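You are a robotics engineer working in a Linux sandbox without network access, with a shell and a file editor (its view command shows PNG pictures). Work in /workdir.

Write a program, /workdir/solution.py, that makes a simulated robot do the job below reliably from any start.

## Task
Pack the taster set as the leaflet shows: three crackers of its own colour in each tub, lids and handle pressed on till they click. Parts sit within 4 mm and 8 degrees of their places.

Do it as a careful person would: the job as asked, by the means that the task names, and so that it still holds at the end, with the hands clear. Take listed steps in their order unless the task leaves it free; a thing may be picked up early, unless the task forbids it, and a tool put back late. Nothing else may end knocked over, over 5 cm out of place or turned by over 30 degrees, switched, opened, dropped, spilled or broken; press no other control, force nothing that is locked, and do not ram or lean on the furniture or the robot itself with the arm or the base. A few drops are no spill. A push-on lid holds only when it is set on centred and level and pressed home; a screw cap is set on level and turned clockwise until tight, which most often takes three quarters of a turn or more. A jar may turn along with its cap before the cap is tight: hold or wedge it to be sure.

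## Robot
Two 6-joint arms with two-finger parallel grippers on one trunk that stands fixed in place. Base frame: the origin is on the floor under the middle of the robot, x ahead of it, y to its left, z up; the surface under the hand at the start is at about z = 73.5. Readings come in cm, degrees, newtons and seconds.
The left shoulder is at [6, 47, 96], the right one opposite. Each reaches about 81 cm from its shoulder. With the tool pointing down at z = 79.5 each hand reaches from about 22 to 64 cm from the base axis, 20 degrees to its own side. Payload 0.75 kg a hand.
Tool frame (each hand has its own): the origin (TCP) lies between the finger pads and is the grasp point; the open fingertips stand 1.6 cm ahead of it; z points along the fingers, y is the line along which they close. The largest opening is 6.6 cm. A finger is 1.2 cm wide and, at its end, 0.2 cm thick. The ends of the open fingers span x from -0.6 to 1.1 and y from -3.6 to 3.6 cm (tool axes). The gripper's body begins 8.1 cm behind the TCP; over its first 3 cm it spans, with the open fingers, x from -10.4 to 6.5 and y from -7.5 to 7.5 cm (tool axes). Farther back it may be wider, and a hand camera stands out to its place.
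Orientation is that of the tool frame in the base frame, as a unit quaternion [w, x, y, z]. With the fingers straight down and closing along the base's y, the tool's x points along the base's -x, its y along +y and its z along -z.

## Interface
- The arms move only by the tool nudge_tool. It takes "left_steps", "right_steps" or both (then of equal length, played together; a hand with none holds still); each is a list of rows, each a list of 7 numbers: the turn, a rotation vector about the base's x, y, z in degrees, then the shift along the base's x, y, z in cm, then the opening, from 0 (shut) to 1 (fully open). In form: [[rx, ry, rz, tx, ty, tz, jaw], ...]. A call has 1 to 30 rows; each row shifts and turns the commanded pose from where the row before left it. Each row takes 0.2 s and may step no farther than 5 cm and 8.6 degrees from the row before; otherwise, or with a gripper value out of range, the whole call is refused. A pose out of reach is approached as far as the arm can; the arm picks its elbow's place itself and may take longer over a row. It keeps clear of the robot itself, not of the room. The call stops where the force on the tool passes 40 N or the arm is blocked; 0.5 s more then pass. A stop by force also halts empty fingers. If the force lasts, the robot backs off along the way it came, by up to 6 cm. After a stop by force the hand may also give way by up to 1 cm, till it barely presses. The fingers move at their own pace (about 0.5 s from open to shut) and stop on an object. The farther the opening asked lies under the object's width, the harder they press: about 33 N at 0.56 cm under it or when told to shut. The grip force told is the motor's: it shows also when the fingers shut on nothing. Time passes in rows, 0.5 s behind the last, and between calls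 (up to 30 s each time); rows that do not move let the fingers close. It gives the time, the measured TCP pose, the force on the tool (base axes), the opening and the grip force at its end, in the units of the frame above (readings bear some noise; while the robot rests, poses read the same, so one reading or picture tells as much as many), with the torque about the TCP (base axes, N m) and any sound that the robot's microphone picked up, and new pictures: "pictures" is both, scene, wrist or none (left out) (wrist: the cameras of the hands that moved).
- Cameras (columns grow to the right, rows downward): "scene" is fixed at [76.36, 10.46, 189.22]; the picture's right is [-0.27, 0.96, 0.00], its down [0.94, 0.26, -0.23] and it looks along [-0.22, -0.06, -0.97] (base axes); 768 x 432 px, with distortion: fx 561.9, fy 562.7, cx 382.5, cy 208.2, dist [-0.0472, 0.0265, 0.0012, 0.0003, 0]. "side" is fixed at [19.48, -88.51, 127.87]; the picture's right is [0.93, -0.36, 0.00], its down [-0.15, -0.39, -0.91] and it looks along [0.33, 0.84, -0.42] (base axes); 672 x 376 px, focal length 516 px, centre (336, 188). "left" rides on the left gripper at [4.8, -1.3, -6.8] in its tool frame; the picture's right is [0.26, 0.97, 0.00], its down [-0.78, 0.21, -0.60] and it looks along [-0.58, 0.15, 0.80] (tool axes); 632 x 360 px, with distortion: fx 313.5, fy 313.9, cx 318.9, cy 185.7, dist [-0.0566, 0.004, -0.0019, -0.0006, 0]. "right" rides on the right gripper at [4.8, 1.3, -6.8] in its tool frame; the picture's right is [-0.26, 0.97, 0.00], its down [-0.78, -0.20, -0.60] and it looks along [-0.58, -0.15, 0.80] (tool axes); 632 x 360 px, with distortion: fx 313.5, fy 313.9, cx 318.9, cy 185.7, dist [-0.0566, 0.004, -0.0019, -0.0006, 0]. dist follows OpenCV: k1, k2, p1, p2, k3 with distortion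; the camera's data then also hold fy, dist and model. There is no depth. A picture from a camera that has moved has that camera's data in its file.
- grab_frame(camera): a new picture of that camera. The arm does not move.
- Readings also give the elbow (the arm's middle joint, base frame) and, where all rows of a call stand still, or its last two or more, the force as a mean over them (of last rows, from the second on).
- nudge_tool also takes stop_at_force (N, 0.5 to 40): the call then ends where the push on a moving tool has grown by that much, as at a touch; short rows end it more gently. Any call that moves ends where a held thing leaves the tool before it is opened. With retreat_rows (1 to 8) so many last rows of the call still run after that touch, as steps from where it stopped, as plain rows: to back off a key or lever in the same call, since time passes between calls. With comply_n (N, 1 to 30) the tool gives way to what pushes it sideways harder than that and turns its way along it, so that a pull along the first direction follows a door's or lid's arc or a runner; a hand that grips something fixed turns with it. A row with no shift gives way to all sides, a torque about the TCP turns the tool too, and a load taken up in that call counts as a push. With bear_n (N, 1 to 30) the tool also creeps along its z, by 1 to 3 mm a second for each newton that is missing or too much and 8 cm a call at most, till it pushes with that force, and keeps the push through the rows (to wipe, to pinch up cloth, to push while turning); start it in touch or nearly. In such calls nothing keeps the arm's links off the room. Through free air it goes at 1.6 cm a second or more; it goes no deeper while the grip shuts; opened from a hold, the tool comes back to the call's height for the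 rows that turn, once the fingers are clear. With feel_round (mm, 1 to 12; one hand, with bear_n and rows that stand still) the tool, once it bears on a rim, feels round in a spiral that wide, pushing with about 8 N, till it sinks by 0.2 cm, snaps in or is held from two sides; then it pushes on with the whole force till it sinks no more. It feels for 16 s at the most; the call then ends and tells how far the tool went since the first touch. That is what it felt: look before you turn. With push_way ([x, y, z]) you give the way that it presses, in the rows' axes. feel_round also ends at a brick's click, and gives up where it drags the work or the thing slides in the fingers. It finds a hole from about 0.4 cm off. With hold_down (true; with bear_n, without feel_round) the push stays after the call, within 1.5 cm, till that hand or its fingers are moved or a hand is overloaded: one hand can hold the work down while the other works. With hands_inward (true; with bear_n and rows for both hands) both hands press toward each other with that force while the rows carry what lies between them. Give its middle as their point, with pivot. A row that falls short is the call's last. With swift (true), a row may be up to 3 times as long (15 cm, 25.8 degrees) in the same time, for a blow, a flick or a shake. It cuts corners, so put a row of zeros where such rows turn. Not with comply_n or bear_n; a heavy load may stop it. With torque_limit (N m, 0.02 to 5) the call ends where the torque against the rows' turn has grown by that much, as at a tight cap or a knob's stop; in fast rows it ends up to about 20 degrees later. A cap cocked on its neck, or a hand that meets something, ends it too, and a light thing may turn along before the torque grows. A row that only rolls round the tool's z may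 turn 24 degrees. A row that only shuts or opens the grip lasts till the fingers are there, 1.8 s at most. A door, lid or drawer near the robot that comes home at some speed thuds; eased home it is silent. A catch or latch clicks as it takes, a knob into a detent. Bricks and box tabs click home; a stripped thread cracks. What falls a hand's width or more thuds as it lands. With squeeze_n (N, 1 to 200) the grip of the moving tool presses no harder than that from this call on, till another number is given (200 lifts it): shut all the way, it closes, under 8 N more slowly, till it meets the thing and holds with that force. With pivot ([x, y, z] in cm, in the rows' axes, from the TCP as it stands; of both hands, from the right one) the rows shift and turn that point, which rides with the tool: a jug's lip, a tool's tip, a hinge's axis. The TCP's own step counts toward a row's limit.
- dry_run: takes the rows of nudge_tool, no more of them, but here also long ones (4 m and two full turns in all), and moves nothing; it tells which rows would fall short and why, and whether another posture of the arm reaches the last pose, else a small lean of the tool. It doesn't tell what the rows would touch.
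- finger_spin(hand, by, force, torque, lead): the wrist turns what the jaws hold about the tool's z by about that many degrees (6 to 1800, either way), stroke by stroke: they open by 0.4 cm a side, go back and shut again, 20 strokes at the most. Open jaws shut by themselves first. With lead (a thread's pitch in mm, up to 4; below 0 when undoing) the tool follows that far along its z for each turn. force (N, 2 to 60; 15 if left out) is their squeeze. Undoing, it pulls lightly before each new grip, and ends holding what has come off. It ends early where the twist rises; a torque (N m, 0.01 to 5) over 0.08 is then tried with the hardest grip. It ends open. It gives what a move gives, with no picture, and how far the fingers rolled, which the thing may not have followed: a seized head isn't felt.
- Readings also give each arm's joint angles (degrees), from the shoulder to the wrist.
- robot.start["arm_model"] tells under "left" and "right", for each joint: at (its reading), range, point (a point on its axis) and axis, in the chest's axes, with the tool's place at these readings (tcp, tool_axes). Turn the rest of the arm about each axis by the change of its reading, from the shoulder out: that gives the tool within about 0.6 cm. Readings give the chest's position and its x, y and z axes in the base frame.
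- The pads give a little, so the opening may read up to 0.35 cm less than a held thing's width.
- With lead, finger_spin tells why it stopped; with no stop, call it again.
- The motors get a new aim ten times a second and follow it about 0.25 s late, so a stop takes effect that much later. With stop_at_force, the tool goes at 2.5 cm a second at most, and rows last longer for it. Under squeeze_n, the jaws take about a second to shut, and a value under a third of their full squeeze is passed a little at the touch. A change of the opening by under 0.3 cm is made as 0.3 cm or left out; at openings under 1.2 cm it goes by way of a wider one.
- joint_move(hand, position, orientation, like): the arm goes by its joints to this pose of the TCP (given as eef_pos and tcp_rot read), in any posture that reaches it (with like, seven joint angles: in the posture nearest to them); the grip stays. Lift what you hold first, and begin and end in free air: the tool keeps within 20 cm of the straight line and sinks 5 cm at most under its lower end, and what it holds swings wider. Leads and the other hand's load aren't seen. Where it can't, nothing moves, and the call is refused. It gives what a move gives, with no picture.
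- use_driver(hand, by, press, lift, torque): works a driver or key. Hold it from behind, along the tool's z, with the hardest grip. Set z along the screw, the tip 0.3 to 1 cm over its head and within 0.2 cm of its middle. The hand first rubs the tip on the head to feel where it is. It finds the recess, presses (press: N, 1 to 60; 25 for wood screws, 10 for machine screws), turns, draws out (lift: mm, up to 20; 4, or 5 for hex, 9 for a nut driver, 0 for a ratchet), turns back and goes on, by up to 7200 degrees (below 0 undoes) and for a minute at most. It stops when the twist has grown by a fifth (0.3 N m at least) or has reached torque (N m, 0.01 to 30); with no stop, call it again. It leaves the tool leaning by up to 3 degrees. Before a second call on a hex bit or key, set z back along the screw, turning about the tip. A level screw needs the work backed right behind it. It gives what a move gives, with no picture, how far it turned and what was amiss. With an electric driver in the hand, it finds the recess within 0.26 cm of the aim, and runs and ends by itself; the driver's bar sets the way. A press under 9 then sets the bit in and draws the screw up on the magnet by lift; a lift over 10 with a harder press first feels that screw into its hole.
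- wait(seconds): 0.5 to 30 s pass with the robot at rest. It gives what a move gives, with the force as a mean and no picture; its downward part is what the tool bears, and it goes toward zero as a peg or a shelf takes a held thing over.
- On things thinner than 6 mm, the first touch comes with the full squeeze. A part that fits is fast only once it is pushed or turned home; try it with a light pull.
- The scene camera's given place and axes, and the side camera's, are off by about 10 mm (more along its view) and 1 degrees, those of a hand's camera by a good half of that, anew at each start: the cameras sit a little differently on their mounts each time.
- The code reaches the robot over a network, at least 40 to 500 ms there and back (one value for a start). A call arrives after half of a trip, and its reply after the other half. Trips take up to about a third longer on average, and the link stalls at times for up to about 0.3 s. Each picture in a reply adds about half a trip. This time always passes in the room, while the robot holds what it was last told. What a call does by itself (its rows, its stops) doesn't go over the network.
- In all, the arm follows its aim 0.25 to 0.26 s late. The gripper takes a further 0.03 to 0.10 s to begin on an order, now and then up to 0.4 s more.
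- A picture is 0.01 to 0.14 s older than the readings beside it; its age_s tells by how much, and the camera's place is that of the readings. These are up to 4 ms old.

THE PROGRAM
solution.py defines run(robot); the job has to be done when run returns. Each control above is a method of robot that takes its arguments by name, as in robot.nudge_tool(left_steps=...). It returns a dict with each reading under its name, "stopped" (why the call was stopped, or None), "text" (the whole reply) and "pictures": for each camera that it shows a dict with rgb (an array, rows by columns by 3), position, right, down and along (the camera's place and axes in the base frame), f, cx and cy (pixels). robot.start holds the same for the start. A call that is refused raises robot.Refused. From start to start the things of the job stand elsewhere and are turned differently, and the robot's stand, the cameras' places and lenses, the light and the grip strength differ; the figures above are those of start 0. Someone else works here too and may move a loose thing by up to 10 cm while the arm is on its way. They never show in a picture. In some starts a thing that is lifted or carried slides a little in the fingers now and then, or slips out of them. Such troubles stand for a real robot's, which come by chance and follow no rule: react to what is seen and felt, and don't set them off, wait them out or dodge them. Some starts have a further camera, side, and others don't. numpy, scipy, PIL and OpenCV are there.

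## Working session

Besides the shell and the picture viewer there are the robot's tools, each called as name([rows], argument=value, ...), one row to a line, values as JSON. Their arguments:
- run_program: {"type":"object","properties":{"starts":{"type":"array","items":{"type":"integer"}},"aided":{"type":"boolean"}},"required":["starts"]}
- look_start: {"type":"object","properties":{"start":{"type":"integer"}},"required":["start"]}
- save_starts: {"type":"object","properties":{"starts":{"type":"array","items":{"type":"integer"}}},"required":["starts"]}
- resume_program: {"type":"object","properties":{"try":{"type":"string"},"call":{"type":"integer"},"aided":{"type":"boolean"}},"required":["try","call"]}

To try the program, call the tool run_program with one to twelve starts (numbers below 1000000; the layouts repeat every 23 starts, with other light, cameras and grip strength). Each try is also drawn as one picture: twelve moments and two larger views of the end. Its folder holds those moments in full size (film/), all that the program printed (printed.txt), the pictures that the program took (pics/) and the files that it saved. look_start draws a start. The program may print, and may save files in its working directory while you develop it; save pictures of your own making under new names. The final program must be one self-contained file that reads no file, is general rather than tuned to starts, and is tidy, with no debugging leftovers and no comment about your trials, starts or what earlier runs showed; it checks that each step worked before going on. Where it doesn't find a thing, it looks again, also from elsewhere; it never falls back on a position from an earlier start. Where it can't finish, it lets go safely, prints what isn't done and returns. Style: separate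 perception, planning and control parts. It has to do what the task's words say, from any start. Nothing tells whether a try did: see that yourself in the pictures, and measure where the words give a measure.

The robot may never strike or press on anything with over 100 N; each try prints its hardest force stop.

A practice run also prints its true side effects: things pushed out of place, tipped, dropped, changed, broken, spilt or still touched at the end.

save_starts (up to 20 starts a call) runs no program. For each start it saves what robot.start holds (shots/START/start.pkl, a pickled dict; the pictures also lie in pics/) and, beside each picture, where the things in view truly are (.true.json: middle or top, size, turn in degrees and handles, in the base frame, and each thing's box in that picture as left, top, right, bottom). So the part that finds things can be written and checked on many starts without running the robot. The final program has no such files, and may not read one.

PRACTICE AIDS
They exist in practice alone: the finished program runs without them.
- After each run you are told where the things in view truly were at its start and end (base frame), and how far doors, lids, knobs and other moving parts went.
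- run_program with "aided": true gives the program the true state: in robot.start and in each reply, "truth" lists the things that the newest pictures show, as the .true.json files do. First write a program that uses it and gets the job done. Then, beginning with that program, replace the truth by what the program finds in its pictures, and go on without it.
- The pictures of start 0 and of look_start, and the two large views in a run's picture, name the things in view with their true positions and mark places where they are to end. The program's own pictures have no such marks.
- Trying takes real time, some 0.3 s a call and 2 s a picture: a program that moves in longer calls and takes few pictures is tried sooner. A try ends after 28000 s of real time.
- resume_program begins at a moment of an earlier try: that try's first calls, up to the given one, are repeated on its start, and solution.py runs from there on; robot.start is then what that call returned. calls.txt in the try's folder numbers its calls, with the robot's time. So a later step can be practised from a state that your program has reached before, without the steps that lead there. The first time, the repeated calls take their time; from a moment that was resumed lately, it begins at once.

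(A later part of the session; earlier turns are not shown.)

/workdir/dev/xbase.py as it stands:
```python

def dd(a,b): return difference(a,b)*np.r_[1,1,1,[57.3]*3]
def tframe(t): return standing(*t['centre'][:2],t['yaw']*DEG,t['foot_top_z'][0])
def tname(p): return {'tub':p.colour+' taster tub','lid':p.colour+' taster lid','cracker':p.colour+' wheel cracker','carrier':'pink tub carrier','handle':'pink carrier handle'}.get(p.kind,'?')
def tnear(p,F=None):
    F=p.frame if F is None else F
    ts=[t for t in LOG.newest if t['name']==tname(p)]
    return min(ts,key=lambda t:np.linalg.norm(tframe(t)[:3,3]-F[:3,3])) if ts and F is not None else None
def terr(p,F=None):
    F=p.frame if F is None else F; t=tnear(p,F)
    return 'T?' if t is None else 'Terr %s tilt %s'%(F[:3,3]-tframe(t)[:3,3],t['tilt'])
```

```bash
cd /workdir && cat dev/mk.py && cat dev/ed.py
```

```text
"""mk.py EXPERIMENT|job [RUN[_START] CALL]"""
import sys,glob,pickle,py_compile
a=sys.argv[1:]; parts=sorted(glob.glob('/workdir/src/*.py'))
s=''.join(open(f).read() for f in parts)
if a[0]!='final':
    s+=open('/workdir/dev/xbase.py').read()+open(f'/workdir/dev/{a[0]}.py').read()
    st,fr='',0
    if len(a)>1:
        r=a[1].split('_'); d=sorted(glob.glob('/workdir/runs/%03d_start%s'%(int(r[0]),r[1] if len(r)>1 else '*')))[0]; fr=int(a[2])
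        N=pickle.load(open(d+'/notes.pkl','rb'))[0]; c={i:k['data'] for i,t,k in N if t=='checkpoint'}
        if fr not in c: sys.exit(f'checkpoints: {list(c)}')
        st=c[fr]
    s+=f'\n_STATE={st!r}\n_FROM={fr}\n'+open('/workdir/dev/harness.py').read()
open('/workdir/solution.py','w').write(s); py_compile.compile('/workdir/solution.py',doraise=True)
def sub(f,a,b):
    f={'g':'10_geometry','p':'20_perception','l':'30_planning','c':'40_control','j':'50_job'}.get(f,f); f=f if '/' in f else f'/workdir/src/{f}.py'
    s=open(f).read(); assert s.count(a)==1,(f,a,s.count(a)); open(f,'w').write(s.replace(a,b))
def between(f,a,b,new):
    """replace from the start of a up to (not including) b"""
    f={'g':'10_geometry','p':'20_perception','l':'30_planning','c':'40_control','j':'50_job'}.get(f,f); f=f if '/' in f else f'/workdir/src/{f}.py'
    s=open(f).read(); assert s.count(a)==1,(f,a,s.count(a)); i=s.index(a); j=s.index(b,i+1) if b else len(s); open(f,'w').write(s[:i]+new+s[j:])
```

```bash
cd /workdir && cat src/50_job.py
```

```text
# ======================================================================================
# The job
# ======================================================================================

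# Views are given by distance, then azimuth off the arm's bearing, slant and roll in degrees.
FIRST_CALIBRATION = ((34, 0, 40, 0), (34, 35, 35, 20), (34, -35, 45, -20), (33, 10, 22, -25), (36, -10, 55, 25))
CLOSE_CALIBRATION = ((28, 0, 20, 0), (26, 40, 35, 0), (26, -30, 40, 0))
SURVEY = {"left": (((42, 6), 38, -10, 45), ((62, 10), 40, 0, 45), ((65, 40), 38, 0, 36), ((48, 34), 36, 0, 22)),
          "right": (((52, -42), 38, -10, 45), ((68, -38), 36, 0, 42), ((66, -16), 38, 0, 45),
                    ((48, -8), 38, 10, 50), ((50, -24), 38, 0, 50), ((38, -24), 34, -10, 22))}
SEARCH = {side: [((x, y * way), 30, azimuth * way, slant) for x, y, azimuth, slant in (
    (34, 48, 0, 10), (56, 50, 20, 35), (58, 24, -25, 35), (42, 14, 25, 30), (26, 4, -20, 25), (28, 22, 0, 15))]
    for side, way in OUTWARD.items()}
PEG_VIEWS = ((30, 25, 45), (30, 50, 35), (30, -50, 40))
PRESS_FORCES = (6, 12, 18, 24, 29, 33, 37, 40, 43, 46, 49, 52, 55)


class Worker:
    """Both hands and what is known of the table: getting about, picking up and putting down."""

    def __init__(self, robot):
        self.link = Link(robot)
        self.hands = {side: Hand(self.link, side) for side in SIDES}
        self.calibration = Calibration({side: hand.model for side, hand in self.hands.items()})
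        self.bench = Bench()

    # ---- Getting about ----

    def outline(self, hand):
        """Points on a hand and its load, and the obstacles to them."""
        points = np.vstack([hand_points(hand.opening), apply(hand.held, hand.load.corners())])
        return points, obstacles(self.bench, self.bench.moving_with(hand.load))

    def way(self, hand, goal):
        """A hand's route to a pose, with what it holds."""
        if hand.load is None:
            return free_route(hand.side, hand.pose, goal, hand_points(FULL_OPENING), obstacles(self.bench))
        return route(hand.side, hand.pose, goal, *self.outline(hand), 4.0 if hand.load.kind == "carrier" else 1.9)

    def made_clear(self, hand, tool):
        """The pose, raised if need be till the hand and its load are well above everything."""
        points, posts = self.outline(hand)
        return raised(tool, max(lift_needed(apply(tool, points), posts, 1.9), 0))

    def park(self, hand):
        if not hand.parked and hand.load is None:
            hand.jaw = 1.0
            hand.travel(self.way(hand, rest_pose(hand.side)))
            hand.parked = True

    def take_turn(self, side):
        """The hand of a side, with the other one out of its way."""
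        self.park(self.hands[OTHER[side]])
        return self.hands[side]

    def holder(self, thing):
        return next((hand for hand in self.hands.values() if hand.load is thing), None)

    def look_from(self, hand, tool):
        return hand.look(self.way(hand, tool))

    def look_at(self, hand, target, *view):
        tool = lookout(hand.model, obstacles(self.bench), target, *view)
        return self.look_from(hand, need(tool, "there is no place to look from"))

    # ---- Getting to know the arms and the table ----

    def get_ready(self):
        """Learns how the cameras sit and where the hands truly are, and takes stock of the table."""
        for hand in self.hands.values():
            self.learn_mount(hand)
        score, self.bench.carrier.frame = search_carrier([self.link.overhead_view()], WORK_AREA)
        if score < 0.4:
            score, self.bench.carrier.frame = search_carrier(self.survey(SURVEY), WORK_AREA)
        need(score > 0.4, "the carrier is not to be seen")
        views = []
        for side in SIDES:
            views += self.calibrate(side, FIRST_CALIBRATION) + self.survey(SURVEY, [side])
        for view in views:
            view.refresh()
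        self.take_stock(views, {})

    def learn_mount(self, hand):
        """Finds how the camera sits on a hand, from wherever its fingers stand out well."""
        mount = find_mount(self.link.robot.start, hand.side)
        for shift in ((0, 0, 0), (12, 0, 0), (14, -12 * OUTWARD[hand.side], -4)):
            if mount is None:
                hand.jump(shifted(rest_pose(hand.side), shift))
                hand.look()
                mount = find_mount(self.link.reply, hand.side)
        hand.model.mount = need(mount, f"the {hand.side} fingers are not to be seen")
        hand.jump(rest_pose(hand.side))

    def calibrate(self, side, wanted_views):
        """Looks at the carrier from several sides, to set an arm's readings right."""
        hand, bench, views, fits = self.take_turn(side), self.bench, [], 0
        for wanted in wanted_views:
            views.append(self.look_at(hand, bench.carrier.frame[:3, 3], *wanted))
            fit = locate_carrier(views[-1], bench.carrier.frame, bench.filled)
            if fit is not None and fit.agreeing > 100:
                self.calibration.add(views[-1], fit)
                bench.move(bench.carrier, self.calibration.carrier)
                fits += 1
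        need(2 * fits > len(wanted_views), "the carrier is not where it was")
        return views

    def survey(self, wanted_views, sides=SIDES):
        """Pictures of the table, from those of the wanted views that can be had."""
        views = []
        for side in sides:
            hand, posts = self.take_turn(side), obstacles(self.bench)
            tools = [lookout(hand.model, posts, (*target, TABLE), *view) for target, *view in wanted_views[side]]
            views += [self.look_from(hand, tool) for tool in tools if tool is not None]
        return views

    def take_stock(self, views, known):
        """Finds the loose things in the views; if one is missing, it looks from other places too."""
        self.bench.take_stock(views, known)
        if not self.bench.complete:
            self.bench.take_stock(views + self.survey(SEARCH), known)

    def see_carrier(self, view):
        """The carrier's pose as a view shows it; the bench takes note of it too."""
        fit = need(locate_carrier(view, self.bench.carrier.frame, self.bench.filled), "the carrier is not where it was")
        self.bench.move(self.bench.carrier, standing(*fit.frame[:2, 3], heading(fit.frame)))
        return fit.frame

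    def see_tub(self, tub, view):
        tub.frame = need(locate_seated(view, tub, self.bench.socket(tub.colour)), f"the {tub} is not in its socket")
        return tub.frame

    def view_set(self):
        """Close pictures of the carrier and all that is in it, one by each hand."""
        return [self.look_at(self.take_turn(side), self.bench.carrier.frame[:3, 3] + 4 * UP, 28, 20 * OUTWARD[side], 35)
                for side in SIDES]

    # ---- Picking up ----

    def pick_up(self, thing, make_plan, find):
        """Grips a thing as planned; `find(view)` checks its place on the way in.  Gives the hand and the plan."""
        grip = GRIPS["fallen" if thing.fallen else thing.kind]
        for _ in range(6):
            plan = need(make_plan(), f"there is no way to move the {thing}")
            hand, planned = self.take_turn(plan.side), thing.frame
            hand.jaw = 1.0
            find(self.look_from(hand, peek_pose(plan.grasp)))
            if has_moved(thing, planned):
                continue
            hand.jaw = grip.opening / FULL_OPENING
            hand.arrive(raised(shifted(plan.grasp, difference(thing.frame, planned)[:3]), grip.hover), 0.2)
            find(hand.look())
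            if has_moved(thing, planned):
                continue
            grasp = shifted(plan.grasp, difference(thing.frame, planned)[:3])
            if gap(grasp, hand.pose) > 0.18:
                hand.arrive(raised(grasp, grip.hover), 0.15)
            hand.lower(grasp)
            hand.take(thing, grip)
            return hand, plan
        raise Trouble(f"the {thing} does not stay in its place")

    def pick_up_part(self, part, seat, host=None):
        def find(view):
            part.frame = need(self.bench.find_again(view, part), f"the {part} is not where it was")

        need(part.frame, f"the {part} is not to be seen")
        return self.pick_up(part, partial(plan_transfer, self.bench, part, seat, host), find)[0]

    # ---- Putting down ----

    def see_load(self, hand, view):
        """Notes how the held part lies in the fingers, and says by how much that has changed."""
        part, before = hand.load, hand.held
        hand.held = need(locate_held([view], part, view.tool, before), f"the {part} is not to be seen in the hand")
        view.hide(apply(view.tool @ hand.held, part.corners()))
        return np.linalg.norm(apply(hand.held, part.corners()) - apply(before, part.corners()), axis=1).max()

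    def look_over(self, hand, tools, find_seat):
        """Sees the held part and its seat in one picture, from the best of some poses that shows both."""
        tools = [self.made_clear(hand, tool) for tool in tools if tool is not None]
        tools = [tool for tool in tools if reachable(hand.side, tool, 59.3)]
        complaint = "there is no place to look from"
        for tool in sorted(tools, key=lambda tool: round(tool[2, 3] - tools[0][2, 3])):
            view = self.look_from(hand, tool)
            try:
                self.see_load(hand, view)
                return find_seat(view)
            except Trouble as trouble:
                complaint = str(trouble)
        raise Trouble(complaint)

    def bring_over(self, hand, seat, find_seat, heights, host=None):
        """Carries the held part to just above its seat.  Gives the tool pose that seats it.

        `heights` are those for looking at the seat and for the last stop above it.
        """
        part = hand.load
        for _ in range(5):
            plan = need(plan_release(self.bench, part, hand.side, hand.pose, hand.held, seat, host),
                        f"there is no way to put the {part} in its place")
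            seat = self.look_over(hand, look_over_poses(hand.model, plan.release, seat, heights[0]), find_seat)
            tool = seating(plan.release, hand.held, seat)
            change = difference(tool, plan.release)
            if np.linalg.norm(change[:3]) < 1.5 and np.linalg.norm(change[3:]) < 6 * DEG:
                hand.travel(self.way(hand, raised(tool, heights[1] + 1.8)))
                hand.arrive(raised(tool, heights[1]), 0.1, [hand.held[:3, 3]])
                if self.see_load(hand, hand.look()) < 0.35:
                    return tool
        raise Trouble(f"the {part} does not come to rest over its place")

    def stand_on_table(self, hand, tool):
        """Lowers what the hand holds onto the table, where the tool pose has it stand, and lets go."""
        thing, frame = hand.load, tool @ hand.held
        hand.travel(self.way(hand, raised(tool, 3)))
        hand.arrive(raised(tool, 1.0), 0.4)
        hand.move(raised(tool, -0.2), speed=0.4)
        hand.let_go(GRIPS[thing.kind].opening)
        self.bench.move(thing, frame if thing.fallen else standing(*frame[:2, 3], heading(frame)))

    def set_aside(self, hand):
        """Stands what a hand holds on a free part of the table, as it is seen to hang or else as it was gripped."""
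        thing = hand.load
        hand.rise_to(TABLE + 12)
        if thing.kind in LOOKS:
            view = hand.look()
            hand.held = any_of([locate_held([view], thing, view.tool, hand.held), hand.held])
        plan = plan_set_aside(self.bench, thing, hand.side, hand.pose, hand.held)
        if plan is None:
            hand.held = hand.gripped
            plan = plan_set_aside(self.bench, thing, hand.side, hand.pose, hand.held)
        need(plan, f"there is no room to put the {thing} down")
        hand.travel(self.way(hand, raised(plan.release, 6)))
        self.stand_on_table(hand, plan.release)

    def free(self, hand):
        """Gets rid of a hand's load, safely, and parks the hand."""
        if hand.load is not None and hand.load.packed:
            hand.let_go(GRIPS[hand.load.kind].opening)
        if hand.load is not None:
            self.set_aside(hand)
        if not hand.parked:
            hand.rise_to(min(hand.pose[2, 3] + 3, TABLE + 18))
            self.park(hand)
            hand.jump(rest_pose(hand.side))

    def recover(self):
        """Frees the hands and takes stock of the table anew.  A hand that holds the handle upright keeps it."""
        bench = self.bench
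        keeper = None if bench.handle.packed or bench.handle.fallen else self.holder(bench.handle)
        for hand in self.hands.values():
            if hand is not keeper:
                self.free(hand)
        if keeper is not None:
            keeper.rise_to(min(keeper.pose[2, 3] + 3, TABLE + 18))
            return
        views = self.survey(SURVEY)
        score, carrier = search_carrier(views, WORK_AREA, bench.carrier.frame if bench.filled else None)
        need(score > 0.3, "the carrier is not to be seen")
        bench.move(bench.carrier, carrier)
        close = self.view_set()
        self.see_carrier(close[-1])
        self.take_stock(views + close, bench.check_sockets(close))


class Packer(Worker):
    """The leaflet's steps.  Each can be tried again after `recover`."""

    def fetch_carrier(self):
        """Brings the carrier to where both hands work best on it, as soon as there is a way."""
        carrier = self.bench.carrier
        for _ in range(3):
            if at_work_place(carrier.frame) or plan_carrier(self.bench) is None:
                break
            hand, plan = self.pick_up(carrier, partial(plan_carrier, self.bench), self.see_carrier)
            self.stand_on_table(hand, plan.release)
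            self.see_carrier(self.look_at(hand, carrier.frame[:3, 3], 30, 0, 30))
        if at_work_place(carrier.frame) and not at_work_place(self.calibration.carrier):
            for hand in sorted(self.hands.values(), key=lambda hand: hand.parked):
                self.calibrate(hand.side, CLOSE_CALIBRATION)

    def seat_tub(self, tub):
        def find_socket(view):
            return self.see_carrier(view) @ pose((SOCKET_X[tub.colour], 0, PLATE[2]))

        hand = self.pick_up_part(tub, self.bench.socket(tub.colour))
        for _ in range(4):
            tool = self.bring_over(hand, self.bench.socket(tub.colour), find_socket, (4, 2.2))
            hand.move(raised(tool, 0.9), speed=0.5)
            if hand.pose[2, 3] < tool[2, 3] + 1.35:
                hand.move(raised(tool, -0.1), speed=0.5)
                self.see_load(hand, hand.look())
                off = difference(hand.pose @ hand.held, tool @ hand.held)
                if np.linalg.norm(off[:3]) < 0.7 and tilt(hand.pose @ hand.held) < 7 * DEG:
                    break
            hand.move(raised(tool, 3.5), speed=1)
        else:
            raise Trouble(f"the {tub} does not go into its socket")
        hand.let_go(6.0)
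        tub.frame = self.bench.socket(tub.colour)
        self.see_tub(tub, hand.look(way_out(tool)))
        tub.packed = True

    def drop_in_cracker(self, cracker):
        """Lets a cracker go in its tub's mouth; the fingers then close in, to be sure that it is gone."""
        tub = self.bench.tubs[cracker.colour]
        hand = self.pick_up_part(cracker, tub.frame @ CRACKER_IN_MOUTH, tub)
        tool = self.bring_over(hand, tub.frame @ CRACKER_IN_MOUTH,
                               lambda view: self.see_tub(tub, view) @ CRACKER_IN_MOUTH, (2.7, 0.9), tub)
        hand.move(tool, speed=0.5)
        held = hand.held
        hand.let_go(hand.opening + 0.45)
        hand.set_jaws(2.0)
        if hand.opening > 2.45:
            hand.load, hand.held = cracker, held
            raise Trouble(f"the {cracker} does not fall into its tub")
        cracker.frame, cracker.packed = tub.frame, True
        hand.rise_to(tool[2, 3] + 2.5)
        hand.jaw = 1.0
        self.see_tub(tub, hand.look(way_out(tool)[1:]))

    def press_home(self, thing):
        """Presses on the top of a lid or the handle, with shut fingers, till it clicks."""
        clicks, fingertips = self.link.clicks, (PAD_X, 0, TIP_Z)
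        plan = need(plan_press(self.bench, thing), f"there is no way to press on the {thing}")
        hand = self.take_turn(plan.side)
        hand.jaw = 0.0
        hand.travel(self.way(hand, raised(plan.grasp, 3)))
        hand.arrive(raised(plan.grasp, 0.7), 0.15, [fingertips])
        hand.press(plan.grasp, fingertips, PRESS_FORCES)
        hand.move(raised(plan.grasp, 4), speed=2)
        hand.jaw = 1.0
        need(self.link.clicks > clicks, f"the {thing} does not click")

    def press_on_lid(self, lid):
        tub, clicks = self.bench.tubs[lid.colour], self.link.clicks
        hand = self.pick_up_part(lid, tub.frame @ LID_ON_TUB, tub)
        tool = self.bring_over(hand, tub.frame @ LID_ON_TUB, lambda view: self.see_tub(tub, view) @ LID_ON_TUB,
                               (4, 1.25), tub)
        need(hand.press(tool, hand.held[:3, 3], [3]) < 0.45, f"the {lid} does not go onto its tub")
        hand.let_go(FULL_OPENING)
        lid.frame = tub.frame @ LID_ON_TUB
        view = hand.look(way_out(tool))
        if self.link.clicks == clicks:
            laid = need(locate_on_tub(view, lid, tub.frame), f"the {lid} does not lie on its tub")
            need(np.linalg.norm(difference(laid, lid.frame)[:3]) < 0.7 and tilt(laid) < 6 * DEG,
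                 f"the {lid} does not sit right on its tub")
            self.press_home(lid)
        lid.packed = True

    def fetch_handle(self):
        """Gets the handle into a hand, from its stand or else from wherever it has fallen."""
        bench, handle = self.bench, self.bench.handle
        handle.frame = raised(need(bench.stand.frame, "the handle's stand is not to be seen"), HANDLE_IN_STAND)
        hand = self.take_turn(need(plan_handover(bench), "there is no way to draw the handle").side)
        views = [self.look_at(hand, apply(handle.frame, (0, 0, 4)), 32, 10 * OUTWARD[hand.side], 50)]
        score, stand = search_stand(views, around(bench.stand.frame, 13))
        if score > 0.5:
            bench.stand.frame, handle.frame = stand, raised(stand, HANDLE_IN_STAND)
        views.append(self.look_at(hand, apply(handle.frame, (9 * OUTWARD[hand.side], 0, 4)), 24, 0, 55))
        frame = locate_standing_handle(views, handle.frame, 1.0)
        if frame is None:
            self.gather_handle()
        else:
            handle.frame = frame
            self.draw_handle(hand)

    def gather_handle(self):
        """Takes the fallen handle by a leg; if need be it is first laid where that can be done."""
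        def find(views, guesses, twist):
            bench.note_fallen(need(locate_fallen_handle(views, guesses, twist), "the handle is not to be seen"))

        bench, handle = self.bench, self.bench.handle
        views = self.survey(SURVEY) + self.view_set()
        find(views, search_fallen_handle(views, WORK_AREA, bench.carrier.frame), 8 * DEG)
        for _ in range(4):
            middle = apply(handle.frame, UP * HANDLE_HEIGHT / 2)
            hand = self.take_turn("left" if middle[1] > 0 else "right")
            find([self.look_at(hand, middle, 30, azimuth, 30) for azimuth in (-30, 30)], [handle.frame], 4 * DEG)
            planner = plan_relaying if plan_raising(bench) is None else plan_raising
            hand, plan = self.pick_up(handle, partial(planner, bench),
                                      lambda view: find([view], [handle.frame], 0.4 * DEG))
            hand.shift(4.5 * UP, speed=0.5)
            if planner is plan_raising:
                return
            self.stand_on_table(hand, plan.release)
        raise Trouble("the handle cannot be stood up")

    def draw_handle(self, hand):
        """Takes the handle out of its stand by a leg."""
        bench, handle, grip = self.bench, self.bench.handle, GRIPS["leg"]
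        plan = need(plan_handover(bench, [hand.side]), "there is no way to draw the handle")
        hand.jaw = grip.opening / FULL_OPENING
        before_leg = shifted(plan.grasp, 2 * UP - 5 * ahead_of(plan.grasp))
        hand.travel(self.way(hand, before_leg))
        try:
            hand.arrive(plan.grasp, 0.2)
            hand.take(handle, grip)
        except Trouble:
            hand.move(before_leg, speed=2)
            raise
        hand.shift(4.5 * UP, speed=0.5)

    def take_bar(self, hand):
        """Takes the handle by its bar, with the fingers leaning along it toward the other arm."""
        handle, grip = self.bench.handle, GRIPS["handle"]
        grasp = bar_grasp(handle.frame, -OUTWARD[hand.side] * handle.frame[1, 0])
        hand.jaw = grip.opening / FULL_OPENING
        hand.travel(self.way(hand, raised(grasp, 5)))
        hand.arrive(grasp, 0.12)
        hand.take(handle, grip)

    def hand_over_handle(self, giver):
        """Holds the handle out by its leg, and takes it by the bar with the other hand."""
        handle, hand = self.bench.handle, self.hands[OTHER[giver.side]]
        handle.frame = giver.pose @ giver.held
        plan = need(plan_showing(self.bench, giver.side, [(0, giver.pose)]), "there is no way to hand the handle over")
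        giver.travel(self.way(giver, plan.release))
        giver.arrive(plan.release, 0.5)
        handle.frame = giver.pose @ giver.held
        view = self.look_at(hand, apply(handle.frame, (0, 0, 8)), 24, -10 * OUTWARD[giver.side], 25)
        giver.held = need(locate_held([view], handle, giver.pose, giver.held),
                          "the handle is not to be seen in the hand")
        handle.frame = giver.pose @ giver.held
        need(tilt(handle.frame) < 12 * DEG, "the handle has turned in the fingers")
        self.take_bar(hand)
        giver.let_go(5)
        giver.move(off_leg(giver.pose), speed=2)
        self.park(giver)

    def see_handle(self, hand):
        """The other hand looks how the handle hangs over the carrier.  Gives the tool pose that starts it in."""
        bench, watcher, views, tools = self.bench, self.hands[OTHER[hand.side]], [], []
        bench.handle.frame = hand.pose @ hand.held
        target = bench.carrier.frame[:3, 3] + (0, 3 * OUTWARD[watcher.side], 4.5)
        for distance, azimuth, slant in PEG_VIEWS:
            views.append(self.look_at(watcher, target, distance, azimuth * OUTWARD[watcher.side], slant))
            tools.append(hand.pose)
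        self.see_carrier(views[0])
        carrier, held = locate_over_carrier(views, tools, bench, hand.held)
        hand.held = need(held, "the handle is not to be seen over the carrier")
        return over_bosses(carrier, hand.pose, hand.held)

    def press_in_handle(self, hand):
        """Sets the handle's legs into their holes and presses on it, still holding its bar."""
        handle, clicks = self.bench.handle, self.link.clicks
        tool = over_bosses(self.bench.carrier.frame, hand.pose, hand.held)
        for _ in range(4):
            hand.travel(self.way(hand, raised(tool, 1.5)))
            hand.arrive(raised(tool, 1.5), 0.3, apply(hand.held, PEGS))
            before, tool = tool, self.see_handle(hand)
            if gap(tool, before) < 1.0 and np.linalg.norm(difference(tool, before)[3:]) < 4 * DEG:
                break
        else:
            raise Trouble("the handle does not come to rest over the carrier")
        hand.arrive(raised(tool, 0.35), 0.1, apply(hand.held, PEGS))
        home = raised(tool, PLATE[2] - BOSS_TOP)
        seat = home @ hand.held
        hand.press(home, hand.held[:3, 3], (0, *PRESS_FORCES))
        if self.link.clicks == clicks:
            self.see_handle(hand)
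            misses = apply(hand.pose @ hand.held, PEGS) - apply(seat, PEGS)
            need(np.linalg.norm(misses, axis=1).max() < 0.8, "the handle does not go into its holes")
        handle.frame, handle.packed = seat, self.link.clicks > clicks
        hand.let_go(GRIPS["handle"].opening)
        hand.rise_to(hand.pose[2, 3] + 5)

    def handle_on_carrier(self):
        """Whether the handle is seen to stand on the carrier.  If it has missed its holes, a hand takes it."""
        handle, seat = self.bench.handle, raised(self.bench.carrier.frame, PLATE[2] + 0.3)
        handle.frame = seat
        frame = locate_standing_handle(self.view_set(), seat, BOSS_TOP - PLATE[2])
        if frame is not None:
            handle.frame = frame
            if np.linalg.norm(apply(frame, PEGS) - apply(seat, PEGS), axis=1).max() > 0.9:
                self.take_bar(self.take_turn("right"))
        return frame is not None

    def fit_handle(self, handle):
        """Goes on with the handle from wherever it now is."""
        if self.holder(handle) is None and not (handle.failures and self.handle_on_carrier()):
            self.fetch_handle()
        if self.holder(handle) is not None and abs(inverse(self.holder(handle).held)[0, 3]) > BOSS_X / 2:
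            self.hand_over_handle(self.holder(handle))
        if self.holder(handle) is not None:
            self.press_in_handle(self.holder(handle))
        if not handle.packed:
            self.press_home(handle)
            handle.packed = True

    def pack(self, part):
        if self.holder(part) is None:
            self.fetch_carrier()
        {"tub": self.seat_tub, "cracker": self.drop_in_cracker, "lid": self.press_on_lid,
         "handle": self.fit_handle}[part.kind](part)

    def step(self, part):
        """Packs a part or, failing that, gets ready for another try.  Says whether the work can go on."""
        clicks = self.link.clicks
        if attempt(f"Packing the {part}", partial(self.pack, part)):
            return True
        part.failures += 1
        part.packed |= part.kind in ("lid", "handle") and self.link.clicks > clicks
        return attempt("Taking stock", self.recover, ATTEMPTS)

    def inspect(self):
        """Checks that the lids and the handle, which have clicked, are seen in their places."""
        bench, views = self.bench, self.view_set()
        for colour, lid in bench.lids.items():
            laid = need(any_of(locate_on_tub(view, lid, bench.socket(colour)) for view in views),
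                        f"the {lid} is not to be seen")
            need(tilt(laid) < 8 * DEG, f"the {lid} lies askew on its tub")
        handle = need(locate_standing_handle(views, bench.handle.frame, BOSS_TOP - PLATE[2]),
                      "the handle is not to be seen")
        need(gap(handle, bench.carrier.frame) < 1 and tilt(handle) < 8 * DEG, "the handle stands askew")

    def finish(self):
        """Leaves the hands empty and clear, and tells how far the job has got."""
        left = [str(part) for part in (*self.bench.parts, self.bench.handle) if not part.packed]
        sound = not left and attempt("Checking the set", self.inspect, 2)
        for hand in sorted(self.hands.values(), key=lambda hand: hand.load is not None):
            attempt(f"Clearing the {hand.side} hand", partial(self.free, hand), ATTEMPTS)
        if left:
            print(f"Not done. Not packed: {', '.join(left)}.")
        else:
            print("The taster set is packed." if sound else "All parts went in, but the last look does not confirm it.")


def attempt(name, action, tries=1):
    """Says whether an action goes through in so many tries, and prints what gets in its way."""
    for _ in range(tries):
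        try:
            action()
            return True
        except Trouble as trouble:
            print(f"{name}: {trouble}.")
    return False


def run(robot):
    packer = Packer(robot)
    going = attempt("Getting ready", packer.get_ready, ATTEMPTS)
    while going and (part := next_part(packer.bench)) is not None:
        going = packer.step(part)
    packer.finish()
```

```bash
cd /workdir && cat src/40_control.py
```

```text
# ======================================================================================
# Control: moving a hand, gripping and pressing
# ======================================================================================

class Trouble(Exception):
    """A step of the job could not be done."""


def need(value, complaint):
    """The value, unless it is None or False."""
    if value is None or value is False or value is np.False_:
        raise Trouble(complaint)
    return value


class Link:
    """The robot, its newest readings and the number of clicks that it has heard."""

    def __init__(self, robot):
        self.robot, self.reply, self.clicks = robot, robot.start, 0

    def call(self, control, **arguments):
        try:
            self.reply = getattr(self.robot, control)(**arguments)
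        except self.robot.Refused as refusal:
            raise Trouble(str(refusal)) from None
        self.clicks += str(self.reply.get("heard")).count("snap")

    def overhead_view(self):
        picture = self.robot.grab_frame(camera="scene")["pictures"]["scene"]
        view = View(picture, told_camera(picture))
        view.hide_robot(5)
        return view


class Hand:
    """One arm.  Poses given to it and read from it are true poses, not the robot's readings.

    `load` is the thing that it holds and `held` that thing's pose in the tool's frame; `gripped` is
    that pose as it was when the fingers shut.
    """

    def __init__(self, link, side):
        self.link, self.side, self.model = link, side, ArmModel(side)
        self.aim = self.command = self.reading
        self.ways = np.zeros(6)
        self.trim = np.zeros(6)
        self.jaw = 1.0
        self.load = self.held = self.gripped = self.width = None
        self.parked = False

    @property
    def reading(self):
        return forward(self.side, read_joints(self.link.reply, self.side))

    @property
    def pose(self):
        return self.model.true_pose(read_joints(self.link.reply, self.side))

    @property
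    def opening(self):
        return self.link.reply[self.side + "_gripper_width"]

    @property
    def push(self):
        return np.linalg.norm(self.link.reply[self.side + "_force"])

    def _aim_for(self, tool):
        return nudged(forward(self.side, self.model.readings_for(tool)), self.trim)

    def _rows_to(self, aim):
        """Rows that make the readings go to a pose close by."""
        q = joints_for(self.side, aim)
        self.ways = np.clip(self.ways + wrap(q - joints_for(self.side, self.aim)) / (0.3 * DEG), -1, 1)
        self.aim, rows = aim, []
        for command in strides(self.command, command_for(self.side, q, self.ways), 4.9, 8.4 * DEG):
            step, self.command = difference(command, self.command), command
            rows.append([*(step[3:] / DEG), *step[:3], self.jaw])
        return rows

    def _send(self, aims, speed=4.0, still=0, **options):
        """Plays straight legs through poses of the readings, at `speed` cm a row at most.

        A stretched arm goes slowly, because its joints' friction then reads as a large force.
        """
        rows = []
        for aim in aims:
            stretched = max(wrist_reach(self.side, end) for end in (self.aim, aim)) > 57.5
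            for stride in strides(self.aim, aim, min(speed, 1.1) if stretched else speed, 7.8 * DEG):
                rows += self._rows_to(stride)
        rows += [[0.0] * 6 + [self.jaw]] * still
        self.parked = False
        while rows:
            batch, rows = rows[:30], rows[30:]
            self.link.call("nudge_tool", **{self.side + "_steps": batch}, **({} if rows else options))
            self._check()

    def _check(self):
        """Raises if the last call was cut short or the load is gone."""
        stop = self.link.reply["stopped"] or ""
        if "out of reach" in self.link.reply["text"]:
            stop = stop or f"a pose is out of the {self.side} hand's reach"
        if stop:
            self.aim = self.command = self.reading
        if self.load is not None and ("left the tool" in stop or self.opening < self.width / 2):
            stop, self.load = f"the {self.load} has slipped out of the fingers", None
        if stop:
            raise Trouble(stop.split(";")[0])

    def jump(self, tool):
        """Goes to a pose in free air by the joints, which also makes the commanded pose known."""
        self.trim = np.zeros(6)
        aim = self._aim_for(tool)
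        x, y, z, w = Rotation.from_matrix(aim[:3, :3]).as_quat()
        self.link.call("joint_move", hand=self.side, position=list(aim[:3, 3]), orientation=[w, x, y, z])
        self.aim = self.command = aim
        self.parked = np.allclose(tool, rest_pose(self.side))

    def move(self, *tools, **options):
        self._send([self._aim_for(tool) for tool in tools], **options)

    def travel(self, tools, **options):
        """Follows a route; what was learnt of the friction at its start fades on the way."""
        aims = []
        for tool in tools:
            aims.append(self._aim_for(tool))
            self.trim = 0.7 * self.trim
        self._send(aims, speed=4.5 if self.load is None else 3.5, **options)

    def shift(self, step, **options):
        self._send([shifted(self.aim, step)], **options)

    def rise_to(self, z):
        """Goes straight up to a height, if it is below it, and makes sure that it has."""
        for _ in range(4):
            if self.pose[2, 3] > z - 0.7:
                return
            self.shift(UP * (z - self.pose[2, 3]), speed=1)
        raise Trouble(f"the {self.side} hand does not rise")

    def relax(self):
        """Stays where it is, without pushing or pulling."""
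        self.aim, self.ways = self.reading, np.zeros(6)
        self._send([self.aim], still=1)

    def look(self, tools=()):
        """Follows a route, if any, and takes a picture with this hand's camera."""
        self.travel(tools, still=1, pictures="wrist")
        return WristView(self.link.reply, self.model)

    def arrive(self, tool, tolerance, points=((0, 0, 0),)):
        """Comes down onto a pose, again and again, till the `points` of the tool are within tolerance.

        The joints' friction leaves the hand off its command, but by much the same each time it
        arrives the same way, so each miss is taken off the next command.  What is left is scatter.
        """
        wanted = apply(tool, points)
        for count in range(8):
            self.move(*run_in(self.side, tool))
            misses, twist = apply(self.pose, points) - wanted, difference(self.pose, tool)[3:]
            worst = max(np.linalg.norm(misses[:, :2], axis=1).max(), 0.4 * np.abs(misses[:, 2]).max(),
                        tolerance * np.linalg.norm(twist) / (1.2 * DEG))
            if worst < tolerance + 0.035 * max(count - 1, 0):
                return
            if len(wanted) == 1 and np.linalg.norm(twist) < 0.7 * DEG:
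                twist = np.zeros(3)
            gain = 1.0 if count == 0 or worst > 0.4 else 0.55
            self.trim = self.trim - gain * np.r_[misses.mean(0) - np.cross(twist, wanted.mean(0) - tool[:3, 3]), twist]
        raise Trouble(f"the {self.side} hand does not get to its place")

    def lower(self, tool):
        """Goes on straight down, from an arrival, to a pose."""
        self.move(tool, speed=0.8)
        short = self.pose[2, 3] - tool[2, 3]
        if 0.12 < short < 0.7:
            self.shift(-short * UP)

    def press(self, tool, point, forces):
        """Pushes a point of the tool straight down on its place at a pose, harder and harder, till it clicks.

        The soft joints turn the command's depth into force; they also yield sideways, which is
        allowed for.  It ends early if the point sinks past its place.  The push is taken off at the end.
        """
        clicks, place = self.link.clicks, apply(tool, point)
        for force in forces:
            self._send([nudged(self._aim_for(tool), -give(self.side, tool, place, force * UP))], speed=0.4)
            above = apply(self.pose, point)[2] - place[2]
            if self.link.clicks > clicks or self.push > 37 or above < -0.5:
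                break
        self.relax()
        return above

    def set_jaws(self, opening):
        self.jaw = float(np.clip(opening / FULL_OPENING, 0, 1))
        self._send([], still=1)

    def take(self, thing, grip):
        """Shuts the fingers on a thing, which they centre, and checks its width."""
        self.jaw = 0.0
        self._send([], still=1, squeeze_n=grip.squeeze)
        self._send([], still=2)
        if not grip.widths[0] < self.opening < grip.widths[1]:
            self.set_jaws(grip.opening)
            raise Trouble(f"the fingers do not close well on the {thing}")
        self.load, self.held, self.width = thing, inverse(self.pose) @ thing.frame, self.opening
        if grip is GRIPS[thing.kind]:
            self.held[1, 3] -= apply(self.held, UP * grip.height)[1]
        self.gripped = self.held

    def let_go(self, opening):
        self.load = self.held = None
        self.set_jaws(opening)
```

```bash
cd /workdir && grep -l "does not fall" runs/*/printed.txt | head; echo ---; cat runs/*/printed.txt | grep -E "^(Packing|Taking|Checking|Clearing|Getting|Not done|All parts)" | sort | uniq -c | sort -rn | head -50; echo; grep -n "CRACKER\|TUB_\|LID_" src/10_geometry.py src/20_perception.py src/30_planning.py | head -50
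```

```text
---
      4 Taking stock: there is no room to put the green lid down.
      4 Clearing the right hand: there is no room to put the green lid down.
      3 Packing the pink handle: the handle is not in its stand.
      3 Packing the green lid: there is no way to put the green lid in its place.
      2 Packing the red lid: the red lid is not to be seen in the hand.
      2 Packing the pink handle: the handle is not to be seen over the carrier.
      1 Packing the red tub: the red tub is not where it was.
      1 Packing the red tub: the carrier is not where it was.
      1 Packing the red lid: the red lid does not click.
      1 Packing the pink handle: the pink handle has slipped out of the fingers.
      1 Packing the orange tub: the fingers do not close well on the orange tub.
      1 Packing the green tub: the green tub is not where it was.
      1 Packing the green tub: the carrier is not where it was.
      1 Packing the green lid: the green tub is not in its socket.
      1 Packing the green lid: the green lid does not sit right on its tub.
      1 Not done. Not packed: pink handle.
      1 Not done. Not packed: green lid, pink handle.
      1 Not done. Not packed: green lid, orange lid, red lid, pink handle.

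src/10_geometry.py:229:TUB_HEIGHT, TUB_RADIUS = 7.17, 2.57
src/10_geometry.py:230:TUB_RIM = (2.513, 7.19)
src/10_geometry.py:231:TUB_BAND = ((2.478, 4.97), (2.53, 6.12))
src/10_geometry.py:232:LID_HEIGHT, LID_RADIUS, LID_GROOVE, LID_OVERLAP = 1.15, 2.85, 2.32, 0.75
src/10_geometry.py:233:CRACKER_HEIGHT, CRACKER_RADIUS = 1.65, 1.5
src/10_geometry.py:234:CRACKER_PROFILE = ((0.62, 0.05), (1.06, 0.25), (1.47, 0.75), (1.47, 0.85), (1.06, 1.35), (0.62, 1.55))
src/10_geometry.py:236:LID_ON_TUB = pose(UP * (TUB_HEIGHT - LID_OVERLAP))
src/10_geometry.py:237:CRACKER_IN_MOUTH = pose(UP * (TUB_HEIGHT - 0.45))
src/10_geometry.py:248:SHAPES = {"tub": [(0, TUB_RADIUS, TUB_HEIGHT)],
src/10_geometry.py:249:          "lid": [(0, LID_RADIUS, LID_HEIGHT)],
src/10_geometry.py:250:          "cracker": [(0, CRACKER_RADIUS, CRACKER_HEIGHT)],
src/20_perception.py:329:                hidden |= behind_wall(points, eye, x, 0, TUB_RADIUS + 0.2, RING_TOP, TUB_HEIGHT + 1.2)
src/20_perception.py:343:    (band_radius, low), (_, high) = np.array(TUB_BAND) - (0, LID_ON_TUB[2, 3])
src/20_perception.py:345:    for radius, z, way in ((LID_RADIUS - 0.035, LID_HEIGHT, 1), (LID_RADIUS, 0, -1)):
src/20_perception.py:353:        keep = faces_eye(points, tangents, eye) & ~behind_wall(points, eye, 0, 0, LID_RADIUS + 0.05, 0, LID_HEIGHT)
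src/20_perception.py:355:    groove = circle(LID_GROOVE, LID_HEIGHT, 48)
src/20_perception.py:356:    return [Edges(*joined(pieces), tint=colour, inside=(0, 0, LID_HEIGHT / 2), vivid=(0.24, 0.46)),
src/20_perception.py:357:            Edges(*groove, np.full(48, eye[2] > LID_HEIGHT), "dark", width=0.12, faint=True)]
src/20_perception.py:362:    pieces = [Edges(*circle(*TUB_RIM, 72), tint="clear", width=0.12)]
src/20_perception.py:363:    for (radius, z), way in zip(TUB_BAND, (1, -1)):
src/20_perception.py:371:    points = np.vstack([circle(radius, z, 48)[0] for radius, z in CRACKER_PROFILE])
src/20_perception.py:372:    middle = UP * CRACKER_HEIGHT / 2
src/20_perception.py:609:        return self.kind == "lid" and self.frame is not None and self.frame[2, 3] > TABLE + TUB_HEIGHT / 2
src/20_perception.py:709:    seat, face = tub @ LID_ON_TUB, disc(2.4, LID_HEIGHT)
```

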